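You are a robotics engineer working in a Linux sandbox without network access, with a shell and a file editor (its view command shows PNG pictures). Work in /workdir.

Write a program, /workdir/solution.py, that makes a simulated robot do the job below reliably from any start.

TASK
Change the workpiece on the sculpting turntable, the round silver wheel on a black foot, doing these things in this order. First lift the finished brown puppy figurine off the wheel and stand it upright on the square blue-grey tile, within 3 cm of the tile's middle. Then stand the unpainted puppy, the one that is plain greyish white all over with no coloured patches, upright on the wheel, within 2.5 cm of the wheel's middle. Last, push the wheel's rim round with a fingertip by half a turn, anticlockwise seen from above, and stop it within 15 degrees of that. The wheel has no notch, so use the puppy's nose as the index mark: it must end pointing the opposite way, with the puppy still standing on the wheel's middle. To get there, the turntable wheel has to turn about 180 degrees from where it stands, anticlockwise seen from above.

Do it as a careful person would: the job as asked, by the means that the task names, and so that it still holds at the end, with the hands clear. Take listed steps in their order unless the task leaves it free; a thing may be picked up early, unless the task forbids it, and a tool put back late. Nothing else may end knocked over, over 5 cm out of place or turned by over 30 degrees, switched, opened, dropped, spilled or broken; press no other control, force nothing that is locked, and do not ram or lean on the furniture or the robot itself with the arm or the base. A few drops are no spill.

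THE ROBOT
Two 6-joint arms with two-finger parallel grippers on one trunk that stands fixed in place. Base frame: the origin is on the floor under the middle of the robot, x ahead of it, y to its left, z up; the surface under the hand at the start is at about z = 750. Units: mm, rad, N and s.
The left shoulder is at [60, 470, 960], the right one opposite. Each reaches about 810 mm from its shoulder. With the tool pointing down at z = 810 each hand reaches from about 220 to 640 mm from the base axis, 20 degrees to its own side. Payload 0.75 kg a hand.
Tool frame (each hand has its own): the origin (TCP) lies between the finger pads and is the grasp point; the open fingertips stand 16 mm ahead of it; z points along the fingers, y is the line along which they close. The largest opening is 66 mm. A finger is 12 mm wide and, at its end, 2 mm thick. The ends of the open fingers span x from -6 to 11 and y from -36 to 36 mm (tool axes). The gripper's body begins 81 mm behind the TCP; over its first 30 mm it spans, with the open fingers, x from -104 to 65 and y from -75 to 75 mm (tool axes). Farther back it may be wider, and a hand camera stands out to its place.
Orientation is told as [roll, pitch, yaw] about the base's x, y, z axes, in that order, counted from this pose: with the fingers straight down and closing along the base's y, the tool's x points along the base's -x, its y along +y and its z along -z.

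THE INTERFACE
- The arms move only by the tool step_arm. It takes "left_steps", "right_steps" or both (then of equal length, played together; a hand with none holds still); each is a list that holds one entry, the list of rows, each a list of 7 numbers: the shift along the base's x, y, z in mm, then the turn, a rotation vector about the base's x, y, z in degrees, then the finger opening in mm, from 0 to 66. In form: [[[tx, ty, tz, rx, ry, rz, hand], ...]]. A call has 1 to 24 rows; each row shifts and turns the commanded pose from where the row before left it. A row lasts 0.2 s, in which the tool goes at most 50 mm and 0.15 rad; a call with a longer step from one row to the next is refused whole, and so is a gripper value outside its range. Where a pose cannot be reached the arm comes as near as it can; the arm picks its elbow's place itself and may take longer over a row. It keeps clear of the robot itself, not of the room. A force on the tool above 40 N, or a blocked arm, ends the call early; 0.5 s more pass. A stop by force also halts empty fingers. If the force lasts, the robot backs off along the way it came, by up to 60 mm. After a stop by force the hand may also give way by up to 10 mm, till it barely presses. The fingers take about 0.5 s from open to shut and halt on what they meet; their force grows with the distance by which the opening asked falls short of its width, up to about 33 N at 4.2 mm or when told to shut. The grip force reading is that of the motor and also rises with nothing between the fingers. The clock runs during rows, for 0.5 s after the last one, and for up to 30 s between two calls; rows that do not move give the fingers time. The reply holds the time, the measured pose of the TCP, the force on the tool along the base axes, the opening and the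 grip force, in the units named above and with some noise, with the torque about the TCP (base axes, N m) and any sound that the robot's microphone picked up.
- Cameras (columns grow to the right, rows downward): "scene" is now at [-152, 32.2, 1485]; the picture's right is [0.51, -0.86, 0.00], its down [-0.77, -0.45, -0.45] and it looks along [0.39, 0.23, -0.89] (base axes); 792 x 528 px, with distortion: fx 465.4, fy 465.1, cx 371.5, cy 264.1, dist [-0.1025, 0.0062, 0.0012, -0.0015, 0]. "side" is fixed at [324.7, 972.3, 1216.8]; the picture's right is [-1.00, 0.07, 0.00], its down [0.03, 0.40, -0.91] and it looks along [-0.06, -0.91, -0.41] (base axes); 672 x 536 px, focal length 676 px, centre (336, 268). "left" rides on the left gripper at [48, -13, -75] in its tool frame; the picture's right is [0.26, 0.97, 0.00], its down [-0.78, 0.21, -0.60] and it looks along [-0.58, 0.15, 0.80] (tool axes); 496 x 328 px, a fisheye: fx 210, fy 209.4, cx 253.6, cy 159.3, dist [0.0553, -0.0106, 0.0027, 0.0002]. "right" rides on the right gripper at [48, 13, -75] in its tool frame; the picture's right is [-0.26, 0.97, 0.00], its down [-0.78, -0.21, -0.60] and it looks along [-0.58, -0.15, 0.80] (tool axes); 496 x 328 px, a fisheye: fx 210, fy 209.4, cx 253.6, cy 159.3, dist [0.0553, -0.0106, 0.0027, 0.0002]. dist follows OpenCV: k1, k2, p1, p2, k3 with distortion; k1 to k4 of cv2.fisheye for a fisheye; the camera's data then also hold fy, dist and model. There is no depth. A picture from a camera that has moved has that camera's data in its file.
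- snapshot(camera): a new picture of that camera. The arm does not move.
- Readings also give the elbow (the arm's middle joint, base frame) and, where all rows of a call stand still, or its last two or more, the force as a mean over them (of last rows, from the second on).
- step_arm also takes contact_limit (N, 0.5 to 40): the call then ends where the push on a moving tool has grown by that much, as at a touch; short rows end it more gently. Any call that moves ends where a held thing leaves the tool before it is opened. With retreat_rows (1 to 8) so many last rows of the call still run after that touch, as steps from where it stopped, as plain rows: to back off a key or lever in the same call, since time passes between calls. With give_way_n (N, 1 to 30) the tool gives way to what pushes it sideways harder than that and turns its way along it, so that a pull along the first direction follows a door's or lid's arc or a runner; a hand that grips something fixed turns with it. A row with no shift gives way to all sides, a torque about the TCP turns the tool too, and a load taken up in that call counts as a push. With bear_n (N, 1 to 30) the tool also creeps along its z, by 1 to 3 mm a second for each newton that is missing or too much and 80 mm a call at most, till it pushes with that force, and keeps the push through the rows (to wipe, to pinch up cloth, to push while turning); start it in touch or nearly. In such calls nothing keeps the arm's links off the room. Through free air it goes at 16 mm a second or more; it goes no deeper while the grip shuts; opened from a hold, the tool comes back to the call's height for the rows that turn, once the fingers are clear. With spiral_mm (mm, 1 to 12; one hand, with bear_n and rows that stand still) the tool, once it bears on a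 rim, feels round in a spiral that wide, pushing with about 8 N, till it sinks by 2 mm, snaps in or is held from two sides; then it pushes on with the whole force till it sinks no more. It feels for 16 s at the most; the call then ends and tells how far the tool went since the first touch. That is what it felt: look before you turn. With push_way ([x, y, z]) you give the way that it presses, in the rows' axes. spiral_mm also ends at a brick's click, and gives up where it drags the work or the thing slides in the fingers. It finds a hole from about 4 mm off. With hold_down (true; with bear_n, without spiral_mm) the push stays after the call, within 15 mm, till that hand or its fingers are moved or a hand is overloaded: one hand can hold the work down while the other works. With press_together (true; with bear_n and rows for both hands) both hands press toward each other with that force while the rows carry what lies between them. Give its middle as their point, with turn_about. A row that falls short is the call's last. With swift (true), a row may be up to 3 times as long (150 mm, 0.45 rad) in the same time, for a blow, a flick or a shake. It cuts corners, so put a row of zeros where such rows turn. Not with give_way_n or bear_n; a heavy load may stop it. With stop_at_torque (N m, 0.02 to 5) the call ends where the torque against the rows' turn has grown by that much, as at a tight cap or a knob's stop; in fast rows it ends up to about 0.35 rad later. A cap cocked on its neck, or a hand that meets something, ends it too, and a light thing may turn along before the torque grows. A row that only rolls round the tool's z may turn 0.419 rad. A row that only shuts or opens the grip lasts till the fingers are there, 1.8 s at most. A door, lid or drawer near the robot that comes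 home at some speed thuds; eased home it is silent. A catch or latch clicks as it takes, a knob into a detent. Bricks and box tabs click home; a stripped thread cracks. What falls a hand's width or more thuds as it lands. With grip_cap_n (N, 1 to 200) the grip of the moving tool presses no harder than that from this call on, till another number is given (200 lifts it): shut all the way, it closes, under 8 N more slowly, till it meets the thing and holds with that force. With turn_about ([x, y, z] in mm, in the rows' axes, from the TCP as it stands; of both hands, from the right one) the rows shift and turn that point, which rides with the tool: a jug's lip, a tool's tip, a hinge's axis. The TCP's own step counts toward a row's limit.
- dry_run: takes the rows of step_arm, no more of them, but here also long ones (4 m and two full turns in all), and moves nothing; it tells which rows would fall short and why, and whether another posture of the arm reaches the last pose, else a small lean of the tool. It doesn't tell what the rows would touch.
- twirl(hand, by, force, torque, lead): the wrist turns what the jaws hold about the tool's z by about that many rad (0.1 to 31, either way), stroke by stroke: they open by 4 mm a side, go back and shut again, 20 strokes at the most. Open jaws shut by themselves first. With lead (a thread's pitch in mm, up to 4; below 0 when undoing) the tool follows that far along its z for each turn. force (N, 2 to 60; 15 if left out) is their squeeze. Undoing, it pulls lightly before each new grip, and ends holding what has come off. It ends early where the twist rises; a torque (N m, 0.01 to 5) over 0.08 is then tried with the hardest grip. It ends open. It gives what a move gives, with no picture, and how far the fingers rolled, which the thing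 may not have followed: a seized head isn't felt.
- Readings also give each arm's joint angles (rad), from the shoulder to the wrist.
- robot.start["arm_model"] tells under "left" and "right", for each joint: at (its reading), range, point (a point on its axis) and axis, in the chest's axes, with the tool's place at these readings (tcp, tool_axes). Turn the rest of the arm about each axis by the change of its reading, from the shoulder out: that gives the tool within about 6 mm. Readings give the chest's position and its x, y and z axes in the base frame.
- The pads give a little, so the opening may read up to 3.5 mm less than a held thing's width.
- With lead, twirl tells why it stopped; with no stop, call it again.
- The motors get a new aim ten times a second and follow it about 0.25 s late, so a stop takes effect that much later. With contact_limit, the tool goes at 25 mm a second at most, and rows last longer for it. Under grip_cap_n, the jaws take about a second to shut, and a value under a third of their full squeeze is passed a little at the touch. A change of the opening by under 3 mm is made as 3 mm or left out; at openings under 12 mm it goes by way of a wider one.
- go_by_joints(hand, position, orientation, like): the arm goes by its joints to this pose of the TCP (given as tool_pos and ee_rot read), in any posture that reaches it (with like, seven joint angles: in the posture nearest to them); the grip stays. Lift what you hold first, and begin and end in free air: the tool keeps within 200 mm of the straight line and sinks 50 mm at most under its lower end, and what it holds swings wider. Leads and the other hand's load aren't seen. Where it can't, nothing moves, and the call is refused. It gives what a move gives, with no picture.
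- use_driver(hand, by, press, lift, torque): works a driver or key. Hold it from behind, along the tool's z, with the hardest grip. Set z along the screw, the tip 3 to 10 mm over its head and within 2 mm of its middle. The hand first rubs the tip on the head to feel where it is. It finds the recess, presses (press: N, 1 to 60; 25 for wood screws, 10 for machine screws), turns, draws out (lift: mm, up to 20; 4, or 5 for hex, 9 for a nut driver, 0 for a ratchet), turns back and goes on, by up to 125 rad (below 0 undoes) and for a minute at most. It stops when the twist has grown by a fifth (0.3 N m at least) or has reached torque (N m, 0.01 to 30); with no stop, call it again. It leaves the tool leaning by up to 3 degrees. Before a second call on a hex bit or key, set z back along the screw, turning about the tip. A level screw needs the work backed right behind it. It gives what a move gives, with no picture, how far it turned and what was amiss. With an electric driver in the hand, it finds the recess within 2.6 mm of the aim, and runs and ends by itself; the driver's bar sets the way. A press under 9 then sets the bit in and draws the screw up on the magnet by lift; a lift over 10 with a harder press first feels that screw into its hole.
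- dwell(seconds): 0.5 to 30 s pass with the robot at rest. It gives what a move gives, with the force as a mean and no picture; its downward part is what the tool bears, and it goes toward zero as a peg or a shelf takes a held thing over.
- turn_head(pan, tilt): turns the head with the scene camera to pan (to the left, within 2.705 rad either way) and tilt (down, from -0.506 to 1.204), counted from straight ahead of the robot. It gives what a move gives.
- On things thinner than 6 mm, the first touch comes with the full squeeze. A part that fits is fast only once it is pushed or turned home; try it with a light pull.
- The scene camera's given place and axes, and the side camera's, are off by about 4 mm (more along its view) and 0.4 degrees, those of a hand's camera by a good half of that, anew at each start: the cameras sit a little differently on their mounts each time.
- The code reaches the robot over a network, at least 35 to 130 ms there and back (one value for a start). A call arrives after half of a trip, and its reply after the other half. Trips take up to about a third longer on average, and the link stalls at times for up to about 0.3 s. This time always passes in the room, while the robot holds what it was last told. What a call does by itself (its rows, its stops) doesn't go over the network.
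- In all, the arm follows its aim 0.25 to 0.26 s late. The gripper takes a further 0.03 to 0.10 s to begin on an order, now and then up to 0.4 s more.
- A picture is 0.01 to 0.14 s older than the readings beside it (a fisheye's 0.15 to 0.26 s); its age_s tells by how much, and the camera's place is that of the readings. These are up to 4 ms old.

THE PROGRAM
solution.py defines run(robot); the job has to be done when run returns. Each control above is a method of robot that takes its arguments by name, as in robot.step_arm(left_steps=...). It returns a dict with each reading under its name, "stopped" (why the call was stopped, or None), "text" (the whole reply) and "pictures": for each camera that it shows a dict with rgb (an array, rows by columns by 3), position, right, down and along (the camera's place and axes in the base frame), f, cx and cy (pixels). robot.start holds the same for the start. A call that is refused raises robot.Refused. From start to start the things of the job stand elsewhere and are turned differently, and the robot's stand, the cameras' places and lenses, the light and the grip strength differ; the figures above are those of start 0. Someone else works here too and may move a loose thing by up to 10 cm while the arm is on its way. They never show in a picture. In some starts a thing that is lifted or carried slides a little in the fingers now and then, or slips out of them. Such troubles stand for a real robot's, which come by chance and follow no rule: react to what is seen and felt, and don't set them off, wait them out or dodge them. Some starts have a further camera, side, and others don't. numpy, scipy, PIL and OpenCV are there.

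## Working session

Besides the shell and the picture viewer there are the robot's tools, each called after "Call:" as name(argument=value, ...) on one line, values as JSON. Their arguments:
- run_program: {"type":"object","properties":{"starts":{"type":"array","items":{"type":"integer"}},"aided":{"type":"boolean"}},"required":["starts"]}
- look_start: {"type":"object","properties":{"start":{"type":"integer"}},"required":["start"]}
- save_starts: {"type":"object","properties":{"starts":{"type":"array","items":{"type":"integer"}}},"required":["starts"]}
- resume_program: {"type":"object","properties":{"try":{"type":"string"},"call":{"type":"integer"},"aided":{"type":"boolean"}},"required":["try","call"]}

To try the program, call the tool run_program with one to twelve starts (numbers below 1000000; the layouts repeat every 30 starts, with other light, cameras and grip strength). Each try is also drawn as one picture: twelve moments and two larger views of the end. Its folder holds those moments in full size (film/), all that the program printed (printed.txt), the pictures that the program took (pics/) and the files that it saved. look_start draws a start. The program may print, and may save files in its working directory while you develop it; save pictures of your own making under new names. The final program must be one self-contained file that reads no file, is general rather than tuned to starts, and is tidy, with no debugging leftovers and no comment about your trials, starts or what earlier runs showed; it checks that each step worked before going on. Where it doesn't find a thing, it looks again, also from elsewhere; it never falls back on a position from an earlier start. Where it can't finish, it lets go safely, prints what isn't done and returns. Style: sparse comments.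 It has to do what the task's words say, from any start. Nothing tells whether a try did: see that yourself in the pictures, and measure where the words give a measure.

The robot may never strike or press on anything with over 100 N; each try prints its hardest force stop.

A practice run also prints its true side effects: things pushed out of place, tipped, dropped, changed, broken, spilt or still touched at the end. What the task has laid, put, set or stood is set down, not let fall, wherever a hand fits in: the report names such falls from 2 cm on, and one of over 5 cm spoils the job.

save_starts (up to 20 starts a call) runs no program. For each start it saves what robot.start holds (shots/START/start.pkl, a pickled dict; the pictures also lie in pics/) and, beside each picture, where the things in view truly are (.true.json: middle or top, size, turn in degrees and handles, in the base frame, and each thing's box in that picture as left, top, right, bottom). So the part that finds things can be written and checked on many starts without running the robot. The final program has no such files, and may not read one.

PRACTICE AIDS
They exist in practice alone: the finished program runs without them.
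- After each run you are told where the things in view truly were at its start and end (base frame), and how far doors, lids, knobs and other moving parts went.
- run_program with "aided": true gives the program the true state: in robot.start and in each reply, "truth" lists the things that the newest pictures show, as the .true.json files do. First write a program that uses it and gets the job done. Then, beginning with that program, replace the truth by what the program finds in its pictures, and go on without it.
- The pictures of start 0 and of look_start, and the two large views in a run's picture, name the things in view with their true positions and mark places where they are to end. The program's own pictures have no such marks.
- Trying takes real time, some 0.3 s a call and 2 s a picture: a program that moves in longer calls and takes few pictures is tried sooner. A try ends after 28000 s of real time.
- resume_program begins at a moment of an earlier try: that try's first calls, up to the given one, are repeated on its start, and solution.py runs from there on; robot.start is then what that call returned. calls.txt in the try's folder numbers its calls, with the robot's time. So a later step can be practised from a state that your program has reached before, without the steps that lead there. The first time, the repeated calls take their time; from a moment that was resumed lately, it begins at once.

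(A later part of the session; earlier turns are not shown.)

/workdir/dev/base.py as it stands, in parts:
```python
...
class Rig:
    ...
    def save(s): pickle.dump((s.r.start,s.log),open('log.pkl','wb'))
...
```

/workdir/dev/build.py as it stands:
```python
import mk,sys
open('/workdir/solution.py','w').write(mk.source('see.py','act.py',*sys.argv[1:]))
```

Call:
run_program(starts=[20,21,22,23,24,25,26,27,28,29], aided=false)

```text
start 20: the program ran to its end; ended at 303 s after 184 calls; force stops 0; side effects: none; picture: runs/024_start20/film.png
truly, at the start (base frame, mm): brown puppy figurine middle [418.0, -50.0, 817.0], turned 90.0 degrees; grey work tile middle [353.0, 191.0, 753.0], turned -163.0 degrees; unpainted puppy figurine middle [285.0, -232.0, 776.0], turned -41.0 degrees; sculpting turntable top [420.0, -50.0, 791.0], turned 90.0 degrees; turntable wheel middle [420.0, -50.0, 786.0], turned to 0.0 degrees (shut 0.0, open 360.0); sculpting turntable middle [420.0, -50.0, 765.0], turned 90.0 degrees; steel tool cup middle [520.0, 305.0, 795.0], turned 90.0 degrees; clay pebble pot middle [619.0, -184.0, 775.0], turned 130.0 degrees; clay flower pot middle [625.0, -240.0, 775.0], turned 90.0 degrees; clay berry pot middle [613.0, -128.0, 775.0], turned 170.0 degrees; checked drying tray middle [610.0, -140.0, 754.0], turned 90.0 degrees; crumpled tissue middle [632.0, 276.0, 760.0]
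truly, at the end (base frame, mm): brown puppy figurine middle [354.0, 185.0, 782.0], turned -163.0 degrees; grey work tile middle [353.0, 191.0, 753.0], turned -163.0 degrees; unpainted puppy figurine middle [423.0, -46.0, 817.0], turned 46.0 degrees; sculpting turntable top [420.0, -50.0, 791.0], turned -89.0 degrees; turntable wheel middle [420.0, -50.0, 786.0], turned to 181.2 degrees (shut 0.0, open 360.0); steel tool cup middle [520.0, 305.0, 795.0], turned 90.0 degrees; patterned mug middle [520.0, 564.0, 797.0], turned 150.0 degrees; peach clay ball middle [612.0, 411.0, 765.0]; small wire coil middle [614.0, 408.0, 755.0], turned 90.0 degrees; yellow clay punch middle [622.0, 478.0, 763.0], turned 90.0 degrees; red clay punch middle [627.0, 466.0, 763.0], turned 90.0 degrees; small clear box middle [625.0, 472.0, 759.0], turned 125.0 degrees; white clay disc middle [648.0, 333.0, 754.0]; crumpled tissue middle [632.0, 276.0, 760.0]; clay flower pot middle [625.0, -240.0, 775.0], turned 90.0 degrees; long-nose pliers handle middle [674.0, 494.0, 755.0], turned to -0.0 degrees (shut 0.0, open 14.0)
truly, parts that move: turntable wheel turns from 0 (shut) to 360 (open) degrees: 0 at the start, -0.3 to 181.2 on the way, 181.2 at the end; long-nose pliers handle turns from 0 (shut) to 14 (open) degrees: -0 at the start, -0 to -0 on the way, -0 at the end
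Done.

start 21: the program ran to its end; ended at 295 s after 188 calls; force stops 0; side effects: none; picture: runs/024_start21/film.png
truly, at the start (base frame, mm): brown puppy figurine middle [418.0, 50.0, 817.0], turned 90.0 degrees; grey work tile middle [496.0, 270.0, 753.0], turned -25.0 degrees; unpainted puppy figurine middle [411.0, -124.0, 776.0], turned -13.0 degrees; sculpting turntable top [420.0, 50.0, 791.0], turned 90.0 degrees; turntable wheel middle [420.0, 50.0, 786.0], turned to 0.0 degrees (shut 0.0, open 360.0); sculpting turntable middle [420.0, 50.0, 765.0], turned 90.0 degrees; steel tool cup middle [520.0, 405.0, 795.0], turned 90.0 degrees; black saucepan middle [755.0, 179.0, 817.0], turned -36.0 degrees; clay berry pot middle [613.0, -28.0, 775.0], turned 170.0 degrees; crumpled tissue middle [632.0, 376.0, 760.0]; white tile middle [688.0, 222.0, 755.0], turned 93.0 degrees; checked drying tray middle [610.0, -40.0, 754.0], turned 90.0 degrees; clay pebble pot middle [619.0, -84.0, 775.0], turned 130.0 degrees
truly, at the end (base frame, mm): brown puppy figurine middle [496.0, 271.0, 782.0], turned 165.0 degrees; grey work tile middle [496.0, 270.0, 753.0], turned -24.0 degrees; unpainted puppy figurine middle [422.0, 51.0, 817.0], turned -119.0 degrees; sculpting turntable top [420.0, 50.0, 791.0], turned -88.0 degrees; turntable wheel middle [420.0, 50.0, 786.0], turned to 181.6 degrees (shut 0.0, open 360.0); steel tool cup middle [520.0, 405.0, 795.0], turned 90.0 degrees; patterned mug middle [520.0, 663.0, 797.0], turned 150.0 degrees; peach clay ball middle [612.0, 510.0, 765.0]; small wire coil middle [614.0, 508.0, 755.0], turned 90.0 degrees; crumpled tissue middle [632.0, 376.0, 760.0]; white clay disc middle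 [648.0, 433.0, 754.0]; sculpting turntable middle [420.0, 50.0, 765.0], turned 90.0 degrees; short pink modelling tool middle [694.0, 512.0, 754.0], turned 96.0 degrees
truly, parts that move: turntable wheel turns from 0 (shut) to 360 (open) degrees: 0 at the start, -0.3 to 181.6 on the way, 181.6 at the end
Done.

start 22: the program ran to its end; ended at 303 s after 197 calls; force stops 0; side effects: none; picture: runs/024_start22/film.png
truly, at the start (base frame, mm): brown puppy figurine middle [418.0, -50.0, 817.0], turned 90.0 degrees; grey work tile middle [373.0, 193.0, 753.0], turned -94.0 degrees; unpainted puppy figurine middle [308.0, -156.0, 776.0], turned 121.0 degrees; sculpting turntable top [420.0, -50.0, 791.0], turned 90.0 degrees; turntable wheel middle [420.0, -50.0, 786.0], turned to 0.0 degrees (shut 0.0, open 360.0); sculpting turntable middle [420.0, -50.0, 765.0], turned 90.0 degrees; steel tool cup middle [520.0, 305.0, 795.0], turned 90.0 degrees; crumpled tissue middle [632.0, 276.0, 760.0]; clay berry pot middle [613.0, -128.0, 775.0], turned 170.0 degrees; clay pebble pot middle [619.0, -184.0, 775.0], turned 130.0 degrees; black saucepan middle [755.0, 79.0, 817.0], turned -36.0 degrees; clay flower pot middle [625.0, -240.0, 775.0], turned 90.0 degrees; white tile middle [688.0, 122.0, 755.0], turned 93.0 degrees
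truly, at the end (base frame, mm): brown puppy figurine middle [371.0, 192.0, 782.0], turned -162.0 degrees; grey work tile middle [373.0, 193.0, 753.0], turned -94.0 degrees; unpainted puppy figurine middle [420.0, -50.0, 817.0], turned -137.0 degrees; sculpting turntable top [420.0, -50.0, 791.0], turned -90.0 degrees; turntable wheel middle [420.0, -50.0, 786.0], turned to 180.2 degrees (shut 0.0, open 360.0); steel tool cup middle [520.0, 305.0, 795.0], turned 90.0 degrees; patterned mug middle [520.0, 563.0, 797.0], turned 150.0 degrees; peach clay ball middle [612.0, 410.0, 765.0]; small wire coil middle [614.0, 408.0, 755.0], turned 90.0 degrees; yellow clay punch middle [623.0, 478.0, 763.0], turned 90.0 degrees; red clay punch middle [628.0, 466.0, 763.0], turned 90.0 degrees; small clear box middle [625.0, 472.0, 759.0], turned 125.0 degrees; clay flower pot middle [625.0, -240.0, 775.0], turned 90.0 degrees; white clay disc middle [648.0, 333.0, 754.0]; crumpled tissue middle [632.0, 276.0, 760.0]; clear clay press plate middle [518.0, 725.0, 767.0], turned 98.0 degrees
truly, parts that move: turntable wheel turns from 0 (shut) to 360 (open) degrees: 0 at the start, -1.9 to 180.2 on the way, 180.2 at the end; long-nose pliers handle turns from 0 (shut) to 14 (open) degrees: -0 at the start, -0 to -0 on the way, -0 at the end
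Done.

start 23: the program ran to its end; ended at 572 s after 317 calls; force stops 0; side effects: none; picture: runs/024_start23/film.png
truly, at the start (base frame, mm): brown puppy figurine middle [418.0, 50.0, 817.0], turned 90.0 degrees; grey work tile middle [330.0, 212.0, 753.0], turned 13.0 degrees; unpainted puppy figurine middle [298.0, -205.0, 776.0], turned -29.0 degrees; sculpting turntable top [420.0, 50.0, 791.0], turned 90.0 degrees; turntable wheel middle [420.0, 50.0, 786.0], turned to 0.0 degrees (shut 0.0, open 360.0); sculpting turntable middle [420.0, 50.0, 765.0], turned 90.0 degrees; clay pebble pot middle [619.0, -84.0, 775.0], turned 130.0 degrees; clay berry pot middle [613.0, -28.0, 775.0], turned 170.0 degrees; clay flower pot middle [625.0, -140.0, 775.0], turned 90.0 degrees; checked drying tray middle [610.0, -40.0, 754.0], turned 90.0 degrees
truly, at the end (base frame, mm): brown puppy figurine middle [329.0, 212.0, 782.0], turned -164.0 degrees; grey work tile middle [330.0, 212.0, 753.0], turned 13.0 degrees; unpainted puppy figurine middle [419.0, 48.0, 817.0], turned 62.0 degrees; sculpting turntable top [420.0, 50.0, 791.0], turned -89.0 degrees; turntable wheel middle [420.0, 50.0, 786.0], turned to 180.8 degrees (shut 0.0, open 360.0); steel tool cup middle [520.0, 405.0, 795.0], turned 90.0 degrees; patterned mug middle [520.0, 664.0, 797.0], turned 150.0 degrees; peach clay ball middle [612.0, 511.0, 765.0]; small wire coil middle [614.0, 508.0, 755.0], turned 90.0 degrees; crumpled tissue middle [632.0, 376.0, 760.0]; white clay disc middle [648.0, 433.0, 754.0]; red clay punch middle [627.0, 566.0, 763.0], turned 90.0 degrees; yellow clay punch middle [622.0, 578.0, 763.0], turned 90.0 degrees; small clear box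 middle [625.0, 572.0, 759.0], turned 125.0 degrees; short pink modelling tool middle [694.0, 512.0, 754.0], turned 96.0 degrees; yellow paint dish middle [695.0, -310.0, 756.0], turned 90.0 degrees
truly, parts that move: turntable wheel turns from 0 (shut) to 360 (open) degrees: 0 at the start, -1.2 to 180.8 on the way, 180.8 at the end
Looking again: the unpainted puppy has been moved
Looking again: the unpainted puppy has been moved
Looking again: the unpainted puppy has been moved
Looking again: the unpainted puppy has been moved
Looking again: the unpainted puppy has been moved
Done.

start 24: the program ran to its end; ended at 304 s after 193 calls; force stops 0; side effects: none; picture: runs/024_start24/film.png
truly, at the start (base frame, mm): brown puppy figurine middle [418.0, -50.0, 817.0], turned 90.0 degrees; grey work tile middle [413.0, 126.0, 753.0], turned 141.0 degrees; unpainted puppy figurine middle [311.0, -107.0, 776.0], turned 117.0 degrees; sculpting turntable top [420.0, -50.0, 791.0], turned 90.0 degrees; turntable wheel middle [420.0, -50.0, 786.0], turned to 0.0 degrees (shut 0.0, open 360.0); sculpting turntable middle [420.0, -50.0, 765.0], turned 90.0 degrees; clay pebble pot middle [619.0, -184.0, 775.0], turned 130.0 degrees; clay flower pot middle [625.0, -240.0, 775.0], turned 90.0 degrees; clay berry pot middle [613.0, -128.0, 775.0], turned 170.0 degrees; checked drying tray middle [610.0, -140.0, 754.0], turned 90.0 degrees; steel tool cup middle [520.0, 305.0, 795.0], turned 90.0 degrees; pink paint dish middle [695.0, -335.0, 756.0], turned 90.0 degrees; crumpled tissue middle [632.0, 276.0, 760.0]; black saucepan middle [755.0, 79.0, 817.0], turned -36.0 degrees; white tile middle [688.0, 122.0, 755.0], turned 93.0 degrees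; yellow paint dish middle [695.0, -410.0, 756.0], turned 90.0 degrees
truly, at the end (base frame, mm): brown puppy figurine middle [412.0, 122.0, 782.0], turned -179.0 degrees; grey work tile middle [413.0, 126.0, 753.0], turned 141.0 degrees; unpainted puppy figurine middle [420.0, -48.0, 817.0], turned -134.0 degrees; sculpting turntable top [420.0, -50.0, 791.0], turned -87.0 degrees; turntable wheel middle [420.0, -50.0, 786.0], turned to 182.6 degrees (shut 0.0, open 360.0); steel tool cup middle [520.0, 305.0, 795.0], turned 90.0 degrees; patterned mug middle [520.0, 563.0, 797.0], turned 150.0 degrees; peach clay ball middle [612.0, 410.0, 765.0]; small wire coil middle [614.0, 408.0, 755.0], turned 90.0 degrees; yellow clay punch middle [623.0, 478.0, 763.0], turned 90.0 degrees; red clay punch middle [628.0, 466.0, 763.0], turned 90.0 degrees; small clear box middle [625.0, 472.0, 759.0], turned 125.0 degrees; clay flower pot middle [625.0, -240.0, 775.0], turned 90.0 degrees; white clay disc middle [648.0, 333.0, 754.0]; crumpled tissue middle [632.0, 276.0, 760.0]; clear clay press plate middle [518.0, 725.0, 767.0], turned 98.0 degrees
truly, parts that move: turntable wheel turns from 0 (shut) to 360 (open) degrees: 0 at the start, -0.8 to 182.6 on the way, 182.6 at the end; long-nose pliers handle turns from 0 (shut) to 14 (open) degrees: -0 at the start, -0 to -0 on the way, -0 at the end
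Done.

start 25: the program ran to its end; ended at 277 s after 175 calls; force stops 0; side effects: none; picture: runs/024_start25/film.png
truly, at the start (base frame, mm): brown puppy figurine middle [368.0, 50.0, 817.0], turned 90.0 degrees; grey work tile middle [358.0, 217.0, 753.0], turned -171.0 degrees; unpainted puppy figurine middle [301.0, -181.0, 776.0], turned -112.0 degrees; sculpting turntable top [370.0, 50.0, 791.0], turned 90.0 degrees; turntable wheel middle [370.0, 50.0, 786.0], turned to 0.0 degrees (shut 0.0, open 360.0); clay flower pot middle [575.0, -140.0, 775.0], turned 90.0 degrees; clay pebble pot middle [569.0, -84.0, 775.0], turned 130.0 degrees; clay berry pot middle [563.0, -28.0, 775.0], turned 170.0 degrees; sculpting turntable middle [370.0, 50.0, 765.0], turned 90.0 degrees; checked drying tray middle [560.0, -40.0, 754.0], turned 90.0 degrees; steel tool cup middle [470.0, 405.0, 795.0], turned 90.0 degrees; pink paint dish middle [645.0, -235.0, 756.0], turned 90.0 degrees; black saucepan middle [705.0, 179.0, 817.0], turned -36.0 degrees; yellow paint dish middle [645.0, -310.0, 756.0], turned 90.0 degrees; white tile middle [638.0, 222.0, 755.0], turned 93.0 degrees; crumpled tissue middle [582.0, 376.0, 760.0]
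truly, at the end (base frame, mm): brown puppy figurine middle [359.0, 214.0, 782.0], turned 137.0 degrees; grey work tile middle [358.0, 217.0, 753.0], turned -171.0 degrees; unpainted puppy figurine middle [370.0, 49.0, 817.0], turned 73.0 degrees; sculpting turntable top [370.0, 50.0, 791.0], turned -93.0 degrees; turntable wheel middle [370.0, 50.0, 786.0], turned to 177.2 degrees (shut 0.0, open 360.0); steel tool cup middle [470.0, 405.0, 795.0], turned 90.0 degrees; peach clay ball middle [562.0, 510.0, 765.0]; crumpled tissue middle [582.0, 376.0, 760.0]; small wire coil middle [564.0, 508.0, 755.0], turned 90.0 degrees; patterned mug middle [470.0, 663.0, 797.0], turned 150.0 degrees; white clay disc middle [598.0, 433.0, 754.0]; short pink modelling tool middle [644.0, 512.0, 754.0], turned 96.0 degrees; yellow paint dish middle [645.0, -310.0, 756.0], turned 90.0 degrees; long-nose pliers handle middle [624.0, 593.0, 755.0], turned to -0.0 degrees (shut 0.0, open 14.0); white tile middle [638.0, 222.0, 755.0], turned 93.0 degrees; sculpting turntable middle [370.0, 50.0, 765.0], turned 90.0 degrees
truly, parts that move: turntable wheel turns from 0 (shut) to 360 (open) degrees: 0 at the start, -0.9 to 177.2 on the way, 177.2 at the end; long-nose pliers handle turns from 0 (shut) to 14 (open) degrees: -0 at the start, -0 to -0 on the way, -0 at the end
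Done.

start 26: the program ran to its end; ended at 277 s after 180 calls; force stops 0; side effects: none; picture: runs/024_start26/film.png
truly, at the start (base frame, mm): brown puppy figurine middle [368.0, -50.0, 817.0], turned 90.0 degrees; grey work tile middle [291.0, 231.0, 753.0], turned 22.0 degrees; unpainted puppy figurine middle [330.0, -298.0, 776.0], turned -178.0 degrees; sculpting turntable top [370.0, -50.0, 791.0], turned 90.0 degrees; turntable wheel middle [370.0, -50.0, 786.0], turned to 0.0 degrees (shut 0.0, open 360.0); steel tool cup middle [470.0, 305.0, 795.0], turned 90.0 degrees; sculpting turntable middle [370.0, -50.0, 765.0], turned 90.0 degrees; clay pebble pot middle [569.0, -184.0, 775.0], turned 130.0 degrees; crumpled tissue middle [582.0, 276.0, 760.0]; clay berry pot middle [563.0, -128.0, 775.0], turned 170.0 degrees; clay flower pot middle [575.0, -240.0, 775.0], turned 90.0 degrees; checked drying tray middle [560.0, -140.0, 754.0], turned 90.0 degrees; black saucepan middle [705.0, 79.0, 817.0], turned -36.0 degrees; white tile middle [638.0, 122.0, 755.0], turned 93.0 degrees; white clay disc middle [598.0, 333.0, 754.0]; peach clay ball middle [562.0, 410.0, 765.0]
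truly, at the end (base frame, mm): brown puppy figurine middle [293.0, 230.0, 782.0], turned 61.0 degrees; grey work tile middle [291.0, 231.0, 753.0], turned 22.0 degrees; unpainted puppy figurine middle [372.0, -50.0, 817.0], turned 60.0 degrees; sculpting turntable top [370.0, -50.0, 791.0], turned -93.0 degrees; turntable wheel middle [370.0, -50.0, 786.0], turned to 176.9 degrees (shut 0.0, open 360.0); steel tool cup middle [470.0, 305.0, 795.0], turned 90.0 degrees; patterned mug middle [470.0, 563.0, 797.0], turned 150.0 degrees; peach clay ball middle [562.0, 410.0, 765.0]; small wire coil middle [564.0, 408.0, 755.0], turned 90.0 degrees; yellow clay punch middle [573.0, 478.0, 763.0], turned 90.0 degrees; red clay punch middle [578.0, 466.0, 763.0], turned 90.0 degrees; small clear box middle [575.0, 472.0, 759.0], turned 125.0 degrees; clay flower pot middle [575.0, -240.0, 775.0], turned 90.0 degrees; white clay disc middle [598.0, 333.0, 754.0]; crumpled tissue middle [582.0, 276.0, 760.0]; yellow paint dish middle [645.0, -410.0, 756.0], turned 90.0 degrees
truly, parts that move: turntable wheel turns from 0 (shut) to 360 (open) degrees: 0 at the start, -1.6 to 176.9 on the way, 176.9 at the end; long-nose pliers handle turns from 0 (shut) to 14 (open) degrees: -0 at the start, -0 to -0 on the way, -0 at the end
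Done.

start 27: the program ran to its end; ended at 298 s after 188 calls; force stops 0; side effects: none; picture: runs/024_start27/film.png
truly, at the start (base frame, mm): brown puppy figurine middle [418.0, -50.0, 817.0], turned 90.0 degrees; grey work tile middle [367.0, 182.0, 753.0], turned 129.0 degrees; unpainted puppy figurine middle [470.0, -194.0, 776.0], turned -10.0 degrees; sculpting turntable top [420.0, -50.0, 791.0], turned 90.0 degrees; turntable wheel middle [420.0, -50.0, 786.0], turned to 0.0 degrees (shut 0.0, open 360.0); sculpting turntable middle [420.0, -50.0, 765.0], turned 90.0 degrees; steel tool cup middle [520.0, 305.0, 795.0], turned 90.0 degrees; clay berry pot middle [613.0, -128.0, 775.0], turned 170.0 degrees; clay pebble pot middle [619.0, -184.0, 775.0], turned 130.0 degrees; checked drying tray middle [610.0, -140.0, 754.0], turned 90.0 degrees; clay flower pot middle [625.0, -240.0, 775.0], turned 90.0 degrees; crumpled tissue middle [632.0, 276.0, 760.0]
truly, at the end (base frame, mm): brown puppy figurine middle [367.0, 178.0, 782.0], turned -163.0 degrees; grey work tile middle [367.0, 182.0, 753.0], turned 129.0 degrees; unpainted puppy figurine middle [421.0, -51.0, 817.0], turned -139.0 degrees; sculpting turntable top [420.0, -50.0, 791.0], turned -92.0 degrees; turntable wheel middle [420.0, -50.0, 786.0], turned to 177.7 degrees (shut 0.0, open 360.0); steel tool cup middle [520.0, 305.0, 795.0], turned 90.0 degrees; patterned mug middle [520.0, 563.0, 797.0], turned 150.0 degrees; peach clay ball middle [612.0, 410.0, 765.0]; small wire coil middle [614.0, 408.0, 755.0], turned 90.0 degrees; yellow clay punch middle [623.0, 478.0, 763.0], turned 90.0 degrees; red clay punch middle [628.0, 466.0, 763.0], turned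 90.0 degrees; small clear box middle [625.0, 472.0, 759.0], turned 125.0 degrees; white clay disc middle [648.0, 333.0, 754.0]; crumpled tissue middle [632.0, 276.0, 760.0]; clay flower pot middle [625.0, -240.0, 775.0], turned 90.0 degrees; long-nose pliers handle middle [674.0, 493.0, 755.0], turned to -0.0 degrees (shut 0.0, open 14.0)
truly, parts that move: turntable wheel turns from 0 (shut) to 360 (open) degrees: 0 at the start, -1.8 to 177.7 on the way, 177.7 at the end; long-nose pliers handle turns from 0 (shut) to 14 (open) degrees: -0 at the start, -0 to -0 on the way, -0 at the end
Done.

start 28: the program ran to its end; ended at 351 s after 219 calls; force stops 0; side effects: none; picture: runs/024_start28/film.png
truly, at the start (base frame, mm): brown puppy figurine middle [368.0, 50.0, 817.0], turned 90.0 degrees; grey work tile middle [270.0, 360.0, 753.0], turned 131.0 degrees; unpainted puppy figurine middle [455.0, -166.0, 776.0], turned 8.0 degrees; sculpting turntable top [370.0, 50.0, 791.0], turned 90.0 degrees; turntable wheel middle [370.0, 50.0, 786.0], turned to 0.0 degrees (shut 0.0, open 360.0); steel tool cup middle [470.0, 405.0, 795.0], turned 90.0 degrees; sculpting turntable middle [370.0, 50.0, 765.0], turned 90.0 degrees; crumpled tissue middle [582.0, 376.0, 760.0]; clay pebble pot middle [569.0, -84.0, 775.0], turned 130.0 degrees; clay flower pot middle [575.0, -140.0, 775.0], turned 90.0 degrees; white clay disc middle [598.0, 433.0, 754.0]; clay berry pot middle [563.0, -28.0, 775.0], turned 170.0 degrees; checked drying tray middle [560.0, -40.0, 754.0], turned 90.0 degrees; peach clay ball middle [562.0, 510.0, 765.0]; black saucepan middle [705.0, 179.0, 817.0], turned -36.0 degrees; small wire coil middle [564.0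, 508.0, 755.0], turned 90.0 degrees
truly, at the end (base frame, mm): brown puppy figurine middle [269.0, 361.0, 782.0], turned 167.0 degrees; grey work tile middle [270.0, 360.0, 753.0], turned 131.0 degrees; unpainted puppy figurine middle [371.0, 53.0, 817.0], turned -120.0 degrees; sculpting turntable top [370.0, 50.0, 791.0], turned -89.0 degrees; turntable wheel middle [370.0, 50.0, 786.0], turned to 181.5 degrees (shut 0.0, open 360.0); steel tool cup middle [470.0, 405.0, 795.0], turned 90.0 degrees; peach clay ball middle [562.0, 510.0, 765.0]; crumpled tissue middle [582.0, 376.0, 760.0]; small wire coil middle [564.0, 508.0, 755.0], turned 90.0 degrees; patterned mug middle [470.0, 663.0, 797.0], turned 150.0 degrees; white clay disc middle [598.0, 433.0, 754.0]; short pink modelling tool middle [644.0, 512.0, 754.0], turned 96.0 degrees; long-nose pliers handle middle [624.0, 593.0, 755.0], turned to -0.0 degrees (shut 0.0, open 14.0); yellow paint dish middle [645.0, -310.0, 756.0], turned 90.0 degrees; long-nose pliers middle [608.0, 630.0, 755.0], turned 2.0 degrees; white tile middle [638.0, 222.0, 755.0], turned 93.0 degrees
truly, parts that move: turntable wheel turns from 0 (shut) to 360 (open) degrees: 0 at the start, -0.8 to 181.5 on the way, 181.5 at the end; long-nose pliers handle turns from 0 (shut) to 14 (open) degrees: -0 at the start, -0 to -0 on the way, -0 at the end
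Done.

start 29: the program ran to its end; ended at 314 s after 197 calls; force stops 0; side effects: none; picture: runs/024_start29/film.png
truly, at the start (base frame, mm): brown puppy figurine middle [368.0, 0.0, 817.0], turned 90.0 degrees; grey work tile middle [287.0, 280.0, 753.0], turned -118.0 degrees; unpainted puppy figurine middle [395.0, -236.0, 776.0], turned -89.0 degrees; sculpting turntable top [370.0, 0.0, 791.0], turned 90.0 degrees; turntable wheel middle [370.0, 0.0, 786.0], turned to 0.0 degrees (shut 0.0, open 360.0); sculpting turntable middle [370.0, 0.0, 765.0], turned 90.0 degrees; clay berry pot middle [563.0, -78.0, 775.0], turned 170.0 degrees; clay pebble pot middle [569.0, -134.0, 775.0], turned 130.0 degrees; checked drying tray middle [560.0, -90.0, 754.0], turned 90.0 degrees; clay flower pot middle [575.0, -190.0, 775.0], turned 90.0 degrees; steel tool cup middle [470.0, 355.0, 795.0], turned 90.0 degrees; crumpled tissue middle [582.0, 326.0, 760.0]; black saucepan middle [705.0, 129.0, 817.0], turned -36.0 degrees; white tile middle [638.0, 172.0, 755.0], turned 93.0 degrees; pink paint dish middle [645.0, -285.0, 756.0], turned 90.0 degrees
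truly, at the end (base frame, mm): brown puppy figurine middle [294.0, 277.0, 782.0], turned 108.0 degrees; grey work tile middle [287.0, 280.0, 753.0], turned -118.0 degrees; unpainted puppy figurine middle [371.0, 1.0, 817.0], turned 62.0 degrees; sculpting turntable top [370.0, 0.0, 791.0], turned -89.0 degrees; turntable wheel middle [370.0, 0.0, 786.0], turned to 181.3 degrees (shut 0.0, open 360.0); steel tool cup middle [470.0, 355.0, 795.0], turned 90.0 degrees; patterned mug middle [470.0, 613.0, 797.0], turned 150.0 degrees; peach clay ball middle [562.0, 460.0, 765.0]; small wire coil middle [564.0, 458.0, 755.0], turned 90.0 degrees; yellow clay punch middle [573.0, 528.0, 763.0], turned 90.0 degrees; red clay punch middle [578.0, 516.0, 763.0], turned 90.0 degrees; small clear box middle [575.0, 522.0, 759.0], turned 125.0 degrees; crumpled tissue middle [582.0, 326.0, 760.0]; white clay disc middle [598.0, 383.0, 754.0]; short pink modelling tool middle [644.0, 462.0, 754.0], turned 96.0 degrees; long-nose pliers handle middle [624.0, 543.0, 755.0], turned to -0.0 degrees (shut 0.0, open 14.0)
truly, parts that move: turntable wheel turns from 0 (shut) to 360 (open) degrees: 0 at the start, -1.6 to 181.3 on the way, 181.3 at the end; long-nose pliers handle turns from 0 (shut) to 14 (open) degrees: -0 at the start, -0 to -0 on the way, -0 at the end
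Looking again: the unpainted puppy is not where it was
Done.
```

View /workdir/runs/024_start23/film.png

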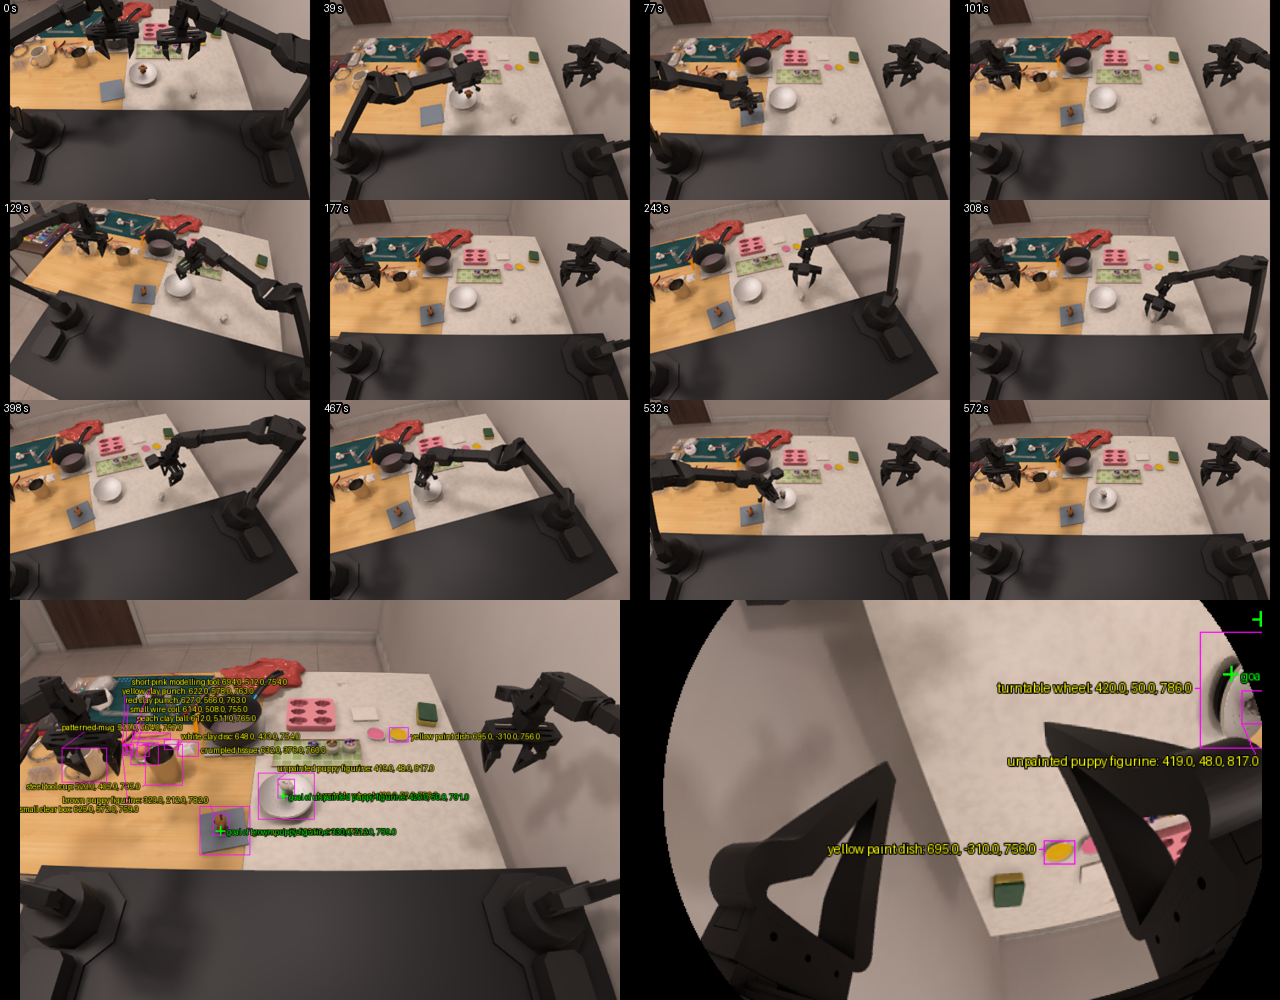

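```bash
cd /workdir/runs/024_start23; ls pics | grep png | tr '\n' ' '; echo; grep -n snapshot calls.txt | sed -n 20,50p | cut -c1-120
```

```text
000_left.png 000_right.png 000_scene.png 000_side.png 005_scene.png 008_left.png 011_left.png 015_left.png 018_left.png 023_left.png 025_left.png 029_left.png 034_left.png 039_left.png 041_left.png 046_left.png 051_left.png 055_left.png 078_scene.png 081_scene.png 084_right.png 087_right.png 091_right.png 095_right.png 098_right.png 102_right.png 106_right.png 113_right.png 120_right.png 123_right.png 131_scene.png 133_scene.png 135_scene.png 138_right.png 142_right.png 145_right.png 150_right.png 152_right.png 156_right.png 164_scene.png 166_scene.png 171_right.png 178_right.png 181_right.png 189_scene.png 194_right.png 196_right.png 200_right.png 207_scene.png 212_right.png 218_right.png 221_right.png 228_scene.png 230_scene.png 232_scene.png 235_right.png 238_right.png 242_right.png 246_right.png 250_right.png 254_right.png 258_right.png 262_right.png 269_right.png 291_scene.png 294_left.png 313_left.png 332_left.png 353_left.png 356_scene.png 
76:76 129.0 s snapshot
79:79 135.0 s snapshot
82:82 138.9 s snapshot
85:85 143.7 s snapshot
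91:91 154.2 s snapshot
97:97 161.0 s snapshot
100:100 163.9 s snapshot
107:107 176.9 s snapshot
109:109 183.4 s snapshot
111:111 188.3 s snapshot
114:114 196.0 s snapshot
117:117 206.3 s snapshot
119:119 217.2 s snapshot
123:123 233.3 s snapshot
125:125 235.3 s snapshot
129:129 239.4 s snapshot
136:136 252.4 s snapshot
138:138 258.4 s snapshot
143:143 269.0 s snapshot
149:149 275.8 s snapshot
152:152 278.7 s snapshot
159:159 291.9 s snapshot
164:164 304.2 s snapshot
166:166 306.2 s snapshot
169:169 309.3 s snapshot
176:176 322.1 s snapshot
181:181 336.1 s snapshot
186:186 341.6 s snapshot
189:189 344.5 s snapshot
196:196 357.1 s snapshot
198:198 363.3 s snapshot
```

```bash
cd /workdir/runs/024_start23/pics; python -c "
from PIL import Image, ImageDraw
names=['113','120','123','150','152','156','171','178','181','194','196','200','246','250','254']
W=Image.new('RGB',(496*3,328*5))
for i,n in enumerate(names):
    im=Image.open(n+'_right.png').convert('RGB'); ImageDraw.Draw(im).text((5,5),n,fill=(255,255,0)); W.paste(im,(496*(i%3),328*(i//3)))
W.save('/workdir/dev/v23.png')"
```

```text
(no output)
```

View /workdir/dev/v23.png

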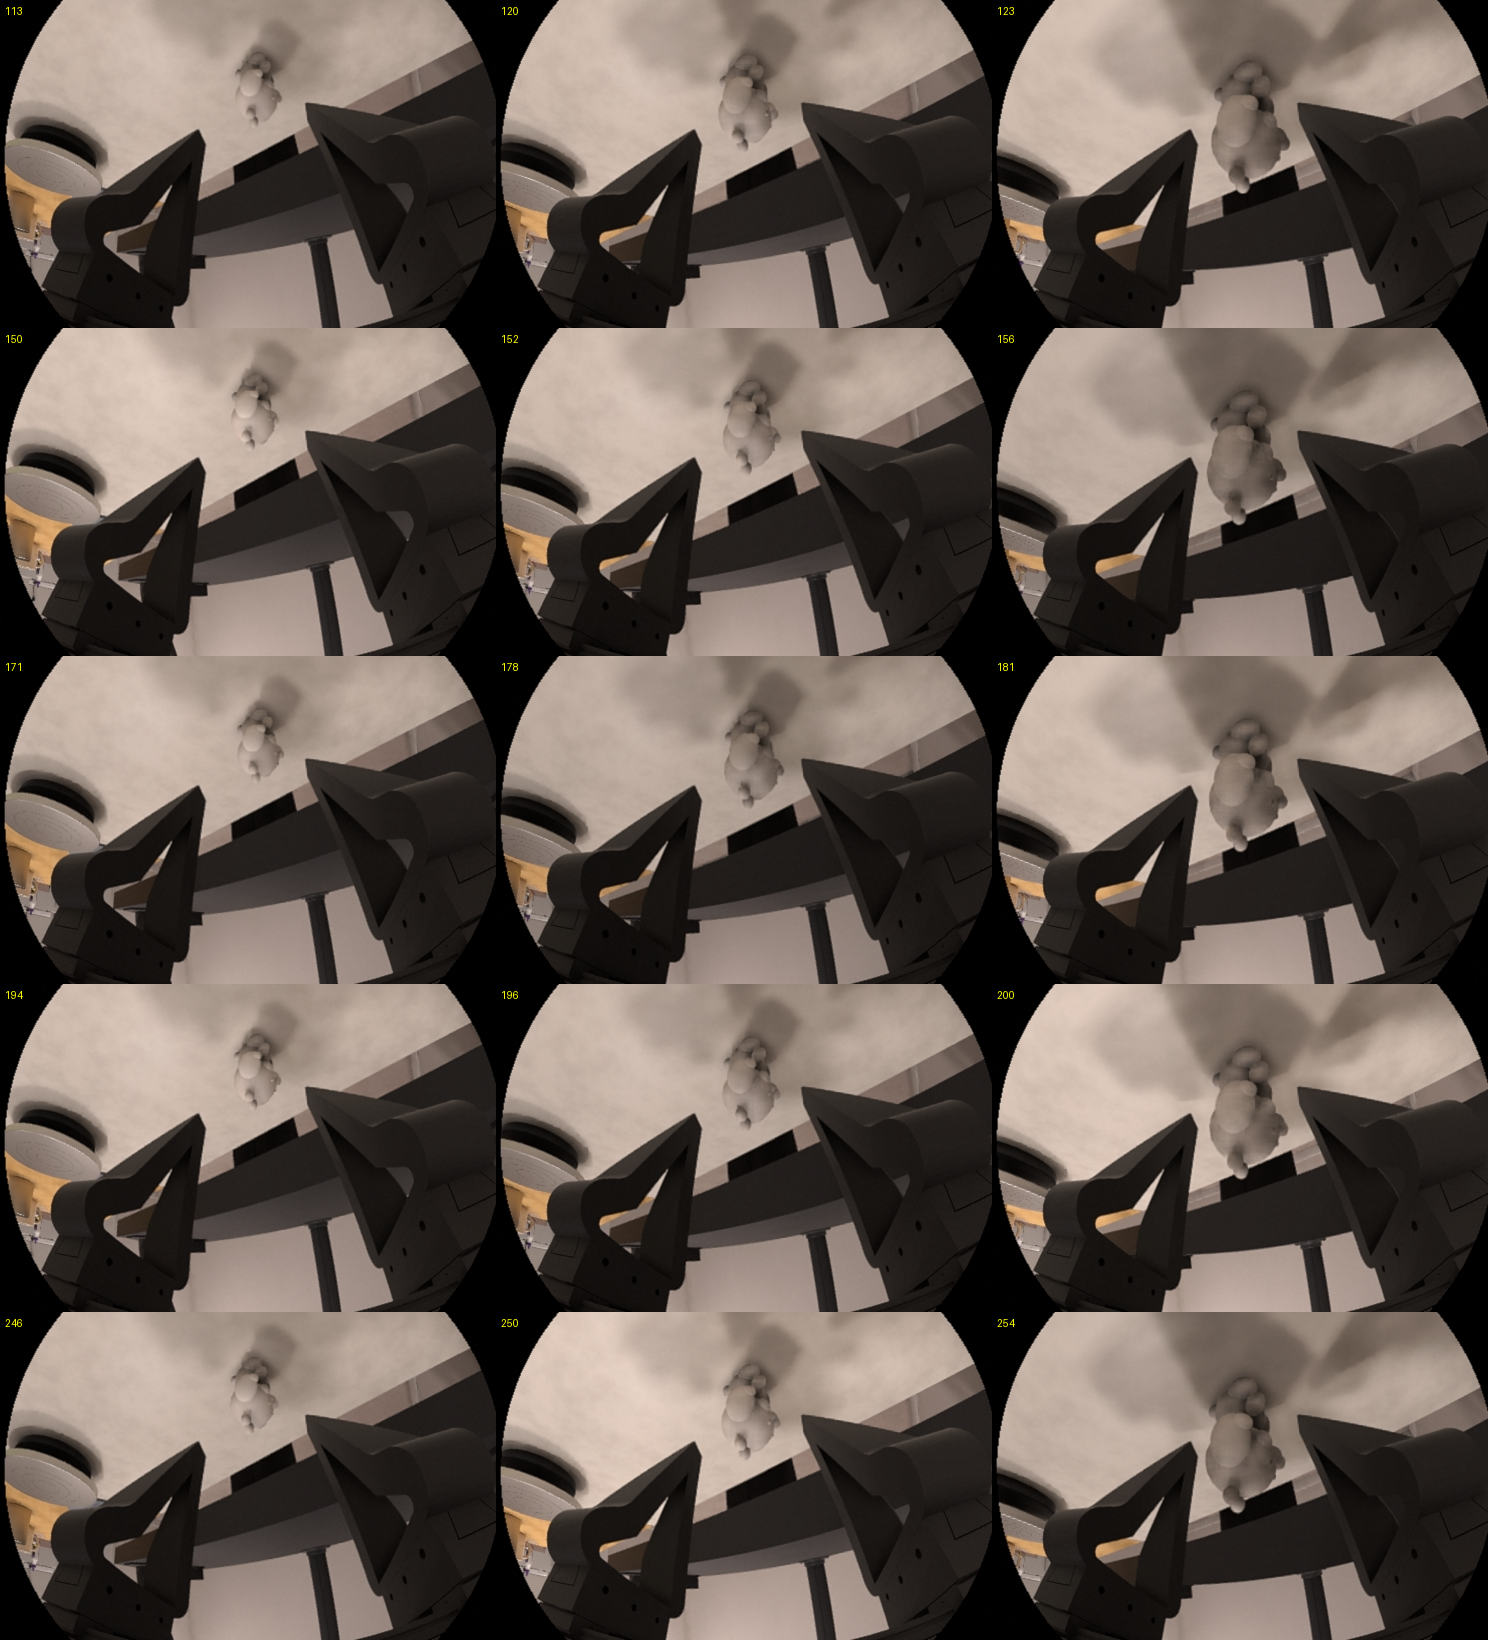

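```bash
cd /workdir/dev; cp ../solution.py final_v5.py; python build.py dbg.py; cat lg.py mk.py; ls *.py | tr '\n' ' '
```

```text
import pickle,glob,numpy as np,cv2,sys
def folder(run,start=None):
    return glob.glob(f'/workdir/runs/{int(run):03d}_start{"*" if start is None else start}')[0]
def load(run,start=None):
    return pickle.load(open(folder(run,start)+'/log.pkl','rb'))
def truth(st):
    return {t['name']:t for t in st['truth'] if 'centre' in t}
def sheet(ims,cols,path,z=1):
    ims=[np.clip(i,0,255).astype(np.uint8) for i in ims]
    h=max(i.shape[0] for i in ims); w=max(i.shape[1] for i in ims)
    ims=[np.pad(i,((0,h-i.shape[0]),(0,w-i.shape[1]),(0,0))) for i in ims]
    while len(ims)%cols: ims.append(ims[0]*0)
    o=np.vstack([np.hstack(ims[k:k+cols]) for k in range(0,len(ims),cols)])
    if z!=1: o=cv2.resize(o,None,fx=z,fy=z,interpolation=cv2.INTER_CUBIC if z>1 else cv2.INTER_AREA)
    cv2.imwrite(path,o[...,::-1])
import pickle,numpy as np,types,sys
NAMES='head body ear ear_tip cheek nose eye bow heart arm foot tail'.split()
def parts_text():
    t=np.array(pickle.load(open('/workdir/dev/parts.pkl','rb'))); t[:,2]-=28
    return '\n'.join('    ('+', '.join(('%.1f'%(v+0.0)) if j not in(6,7) else '%d'%round(v) for j,v in enumerate(r)).replace('-0.0','0.0')+'),  # '+n.replace('_',' ') for r,n in zip(t,NAMES))
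def source(*files):
    return '\n\n'.join(open('/workdir/dev/'+f).read() for f in files).replace('#PARTS',parts_text())
def module(*files):
    m=types.ModuleType('S'); sys.modules['S']=m; exec(compile(source(*files),'S','exec'),m.__dict__); return m
act.py act_v1.py act_v2.py act_v3.py act_v4.py act_v5.py base.py base2.py base3.py bench.py benchn.py benchs.py build.py cal.py cam.py dbg.py drop.py ds.py ed.py ev.py final_v5.py fing.py fit2.py fit3.py fitmodel.py fits.py fr.py fr2.py heads.py kin.py lg.py mk.py mkset.py model.py pol.py sc.py see.py see_old.py see_v1.py see_v2.py see_v3.py see_v4.py see_v5.py sh.py sheet.py sm.py t1.py t10.py t11.py t12.py t13.py t14.py t15.py t16.py t17.py t18.py t19.py t2.py t20.py t21.py t22.py t23.py t24.py t25.py t26.py t3.py t30.py t31.py t31b.py t32.py t33.py t34.py t35.py t36.py t37.py t38.py t4.py t5.py t6.py t7.py t8.py t9.py tr.py v1.py v2.py vf.py z2.py zoom.py 
```

Call:
run_program(starts=[23], aided=true)

```text
start 23: the program ran to its end; ended at 382 s after 247 calls; force stops 0; side effects: none; picture: runs/025_start23/film.png
truly, at the start (base frame, mm): brown puppy figurine middle [418.0, 50.0, 817.0], turned 90.0 degrees; grey work tile middle [330.0, 212.0, 753.0], turned 13.0 degrees; unpainted puppy figurine middle [298.0, -205.0, 776.0], turned -29.0 degrees; sculpting turntable top [420.0, 50.0, 791.0], turned 90.0 degrees; turntable wheel middle [420.0, 50.0, 786.0], turned to 0.0 degrees (shut 0.0, open 360.0); sculpting turntable middle [420.0, 50.0, 765.0], turned 90.0 degrees; clay pebble pot middle [619.0, -84.0, 775.0], turned 130.0 degrees; clay berry pot middle [613.0, -28.0, 775.0], turned 170.0 degrees; clay flower pot middle [625.0, -140.0, 775.0], turned 90.0 degrees;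 checked drying tray middle [610.0, -40.0, 754.0], turned 90.0 degrees
truly, at the end (base frame, mm): brown puppy figurine middle [331.0, 209.0, 782.0], turned 135.0 degrees; grey work tile middle [330.0, 212.0, 753.0], turned 13.0 degrees; unpainted puppy figurine middle [420.0, 51.0, 817.0], turned 63.0 degrees; sculpting turntable top [420.0, 50.0, 791.0], turned -93.0 degrees; turntable wheel middle [420.0, 50.0, 786.0], turned to 177.4 degrees (shut 0.0, open 360.0); steel tool cup middle [520.0, 405.0, 795.0], turned 90.0 degrees; patterned mug middle [520.0, 664.0, 797.0], turned 150.0 degrees; peach clay ball middle [612.0, 511.0, 765.0]; small wire coil middle [614.0, 508.0, 755.0], turned 90.0 degrees; crumpled tissue middle [632.0, 376.0, 760.0]; white clay disc middle [648.0, 433.0, 754.0]; red clay punch middle [627.0, 566.0, 763.0], turned 90.0 degrees; yellow clay punch middle [622.0, 578.0, 763.0], turned 90.0 degrees; small clear box middle [625.0, 572.0, 759.0], turned 125.0 degrees; short pink modelling tool middle [694.0, 512.0, 754.0], turned 96.0 degrees; yellow paint dish middle [695.0, -310.0, 756.0], turned 90.0 degrees
truly, parts that move: turntable wheel turns from 0 (shut) to 360 (open) degrees: 0 at the start, -1.7 to 177.4 on the way, 177.4 at the end
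[247] Done.
```

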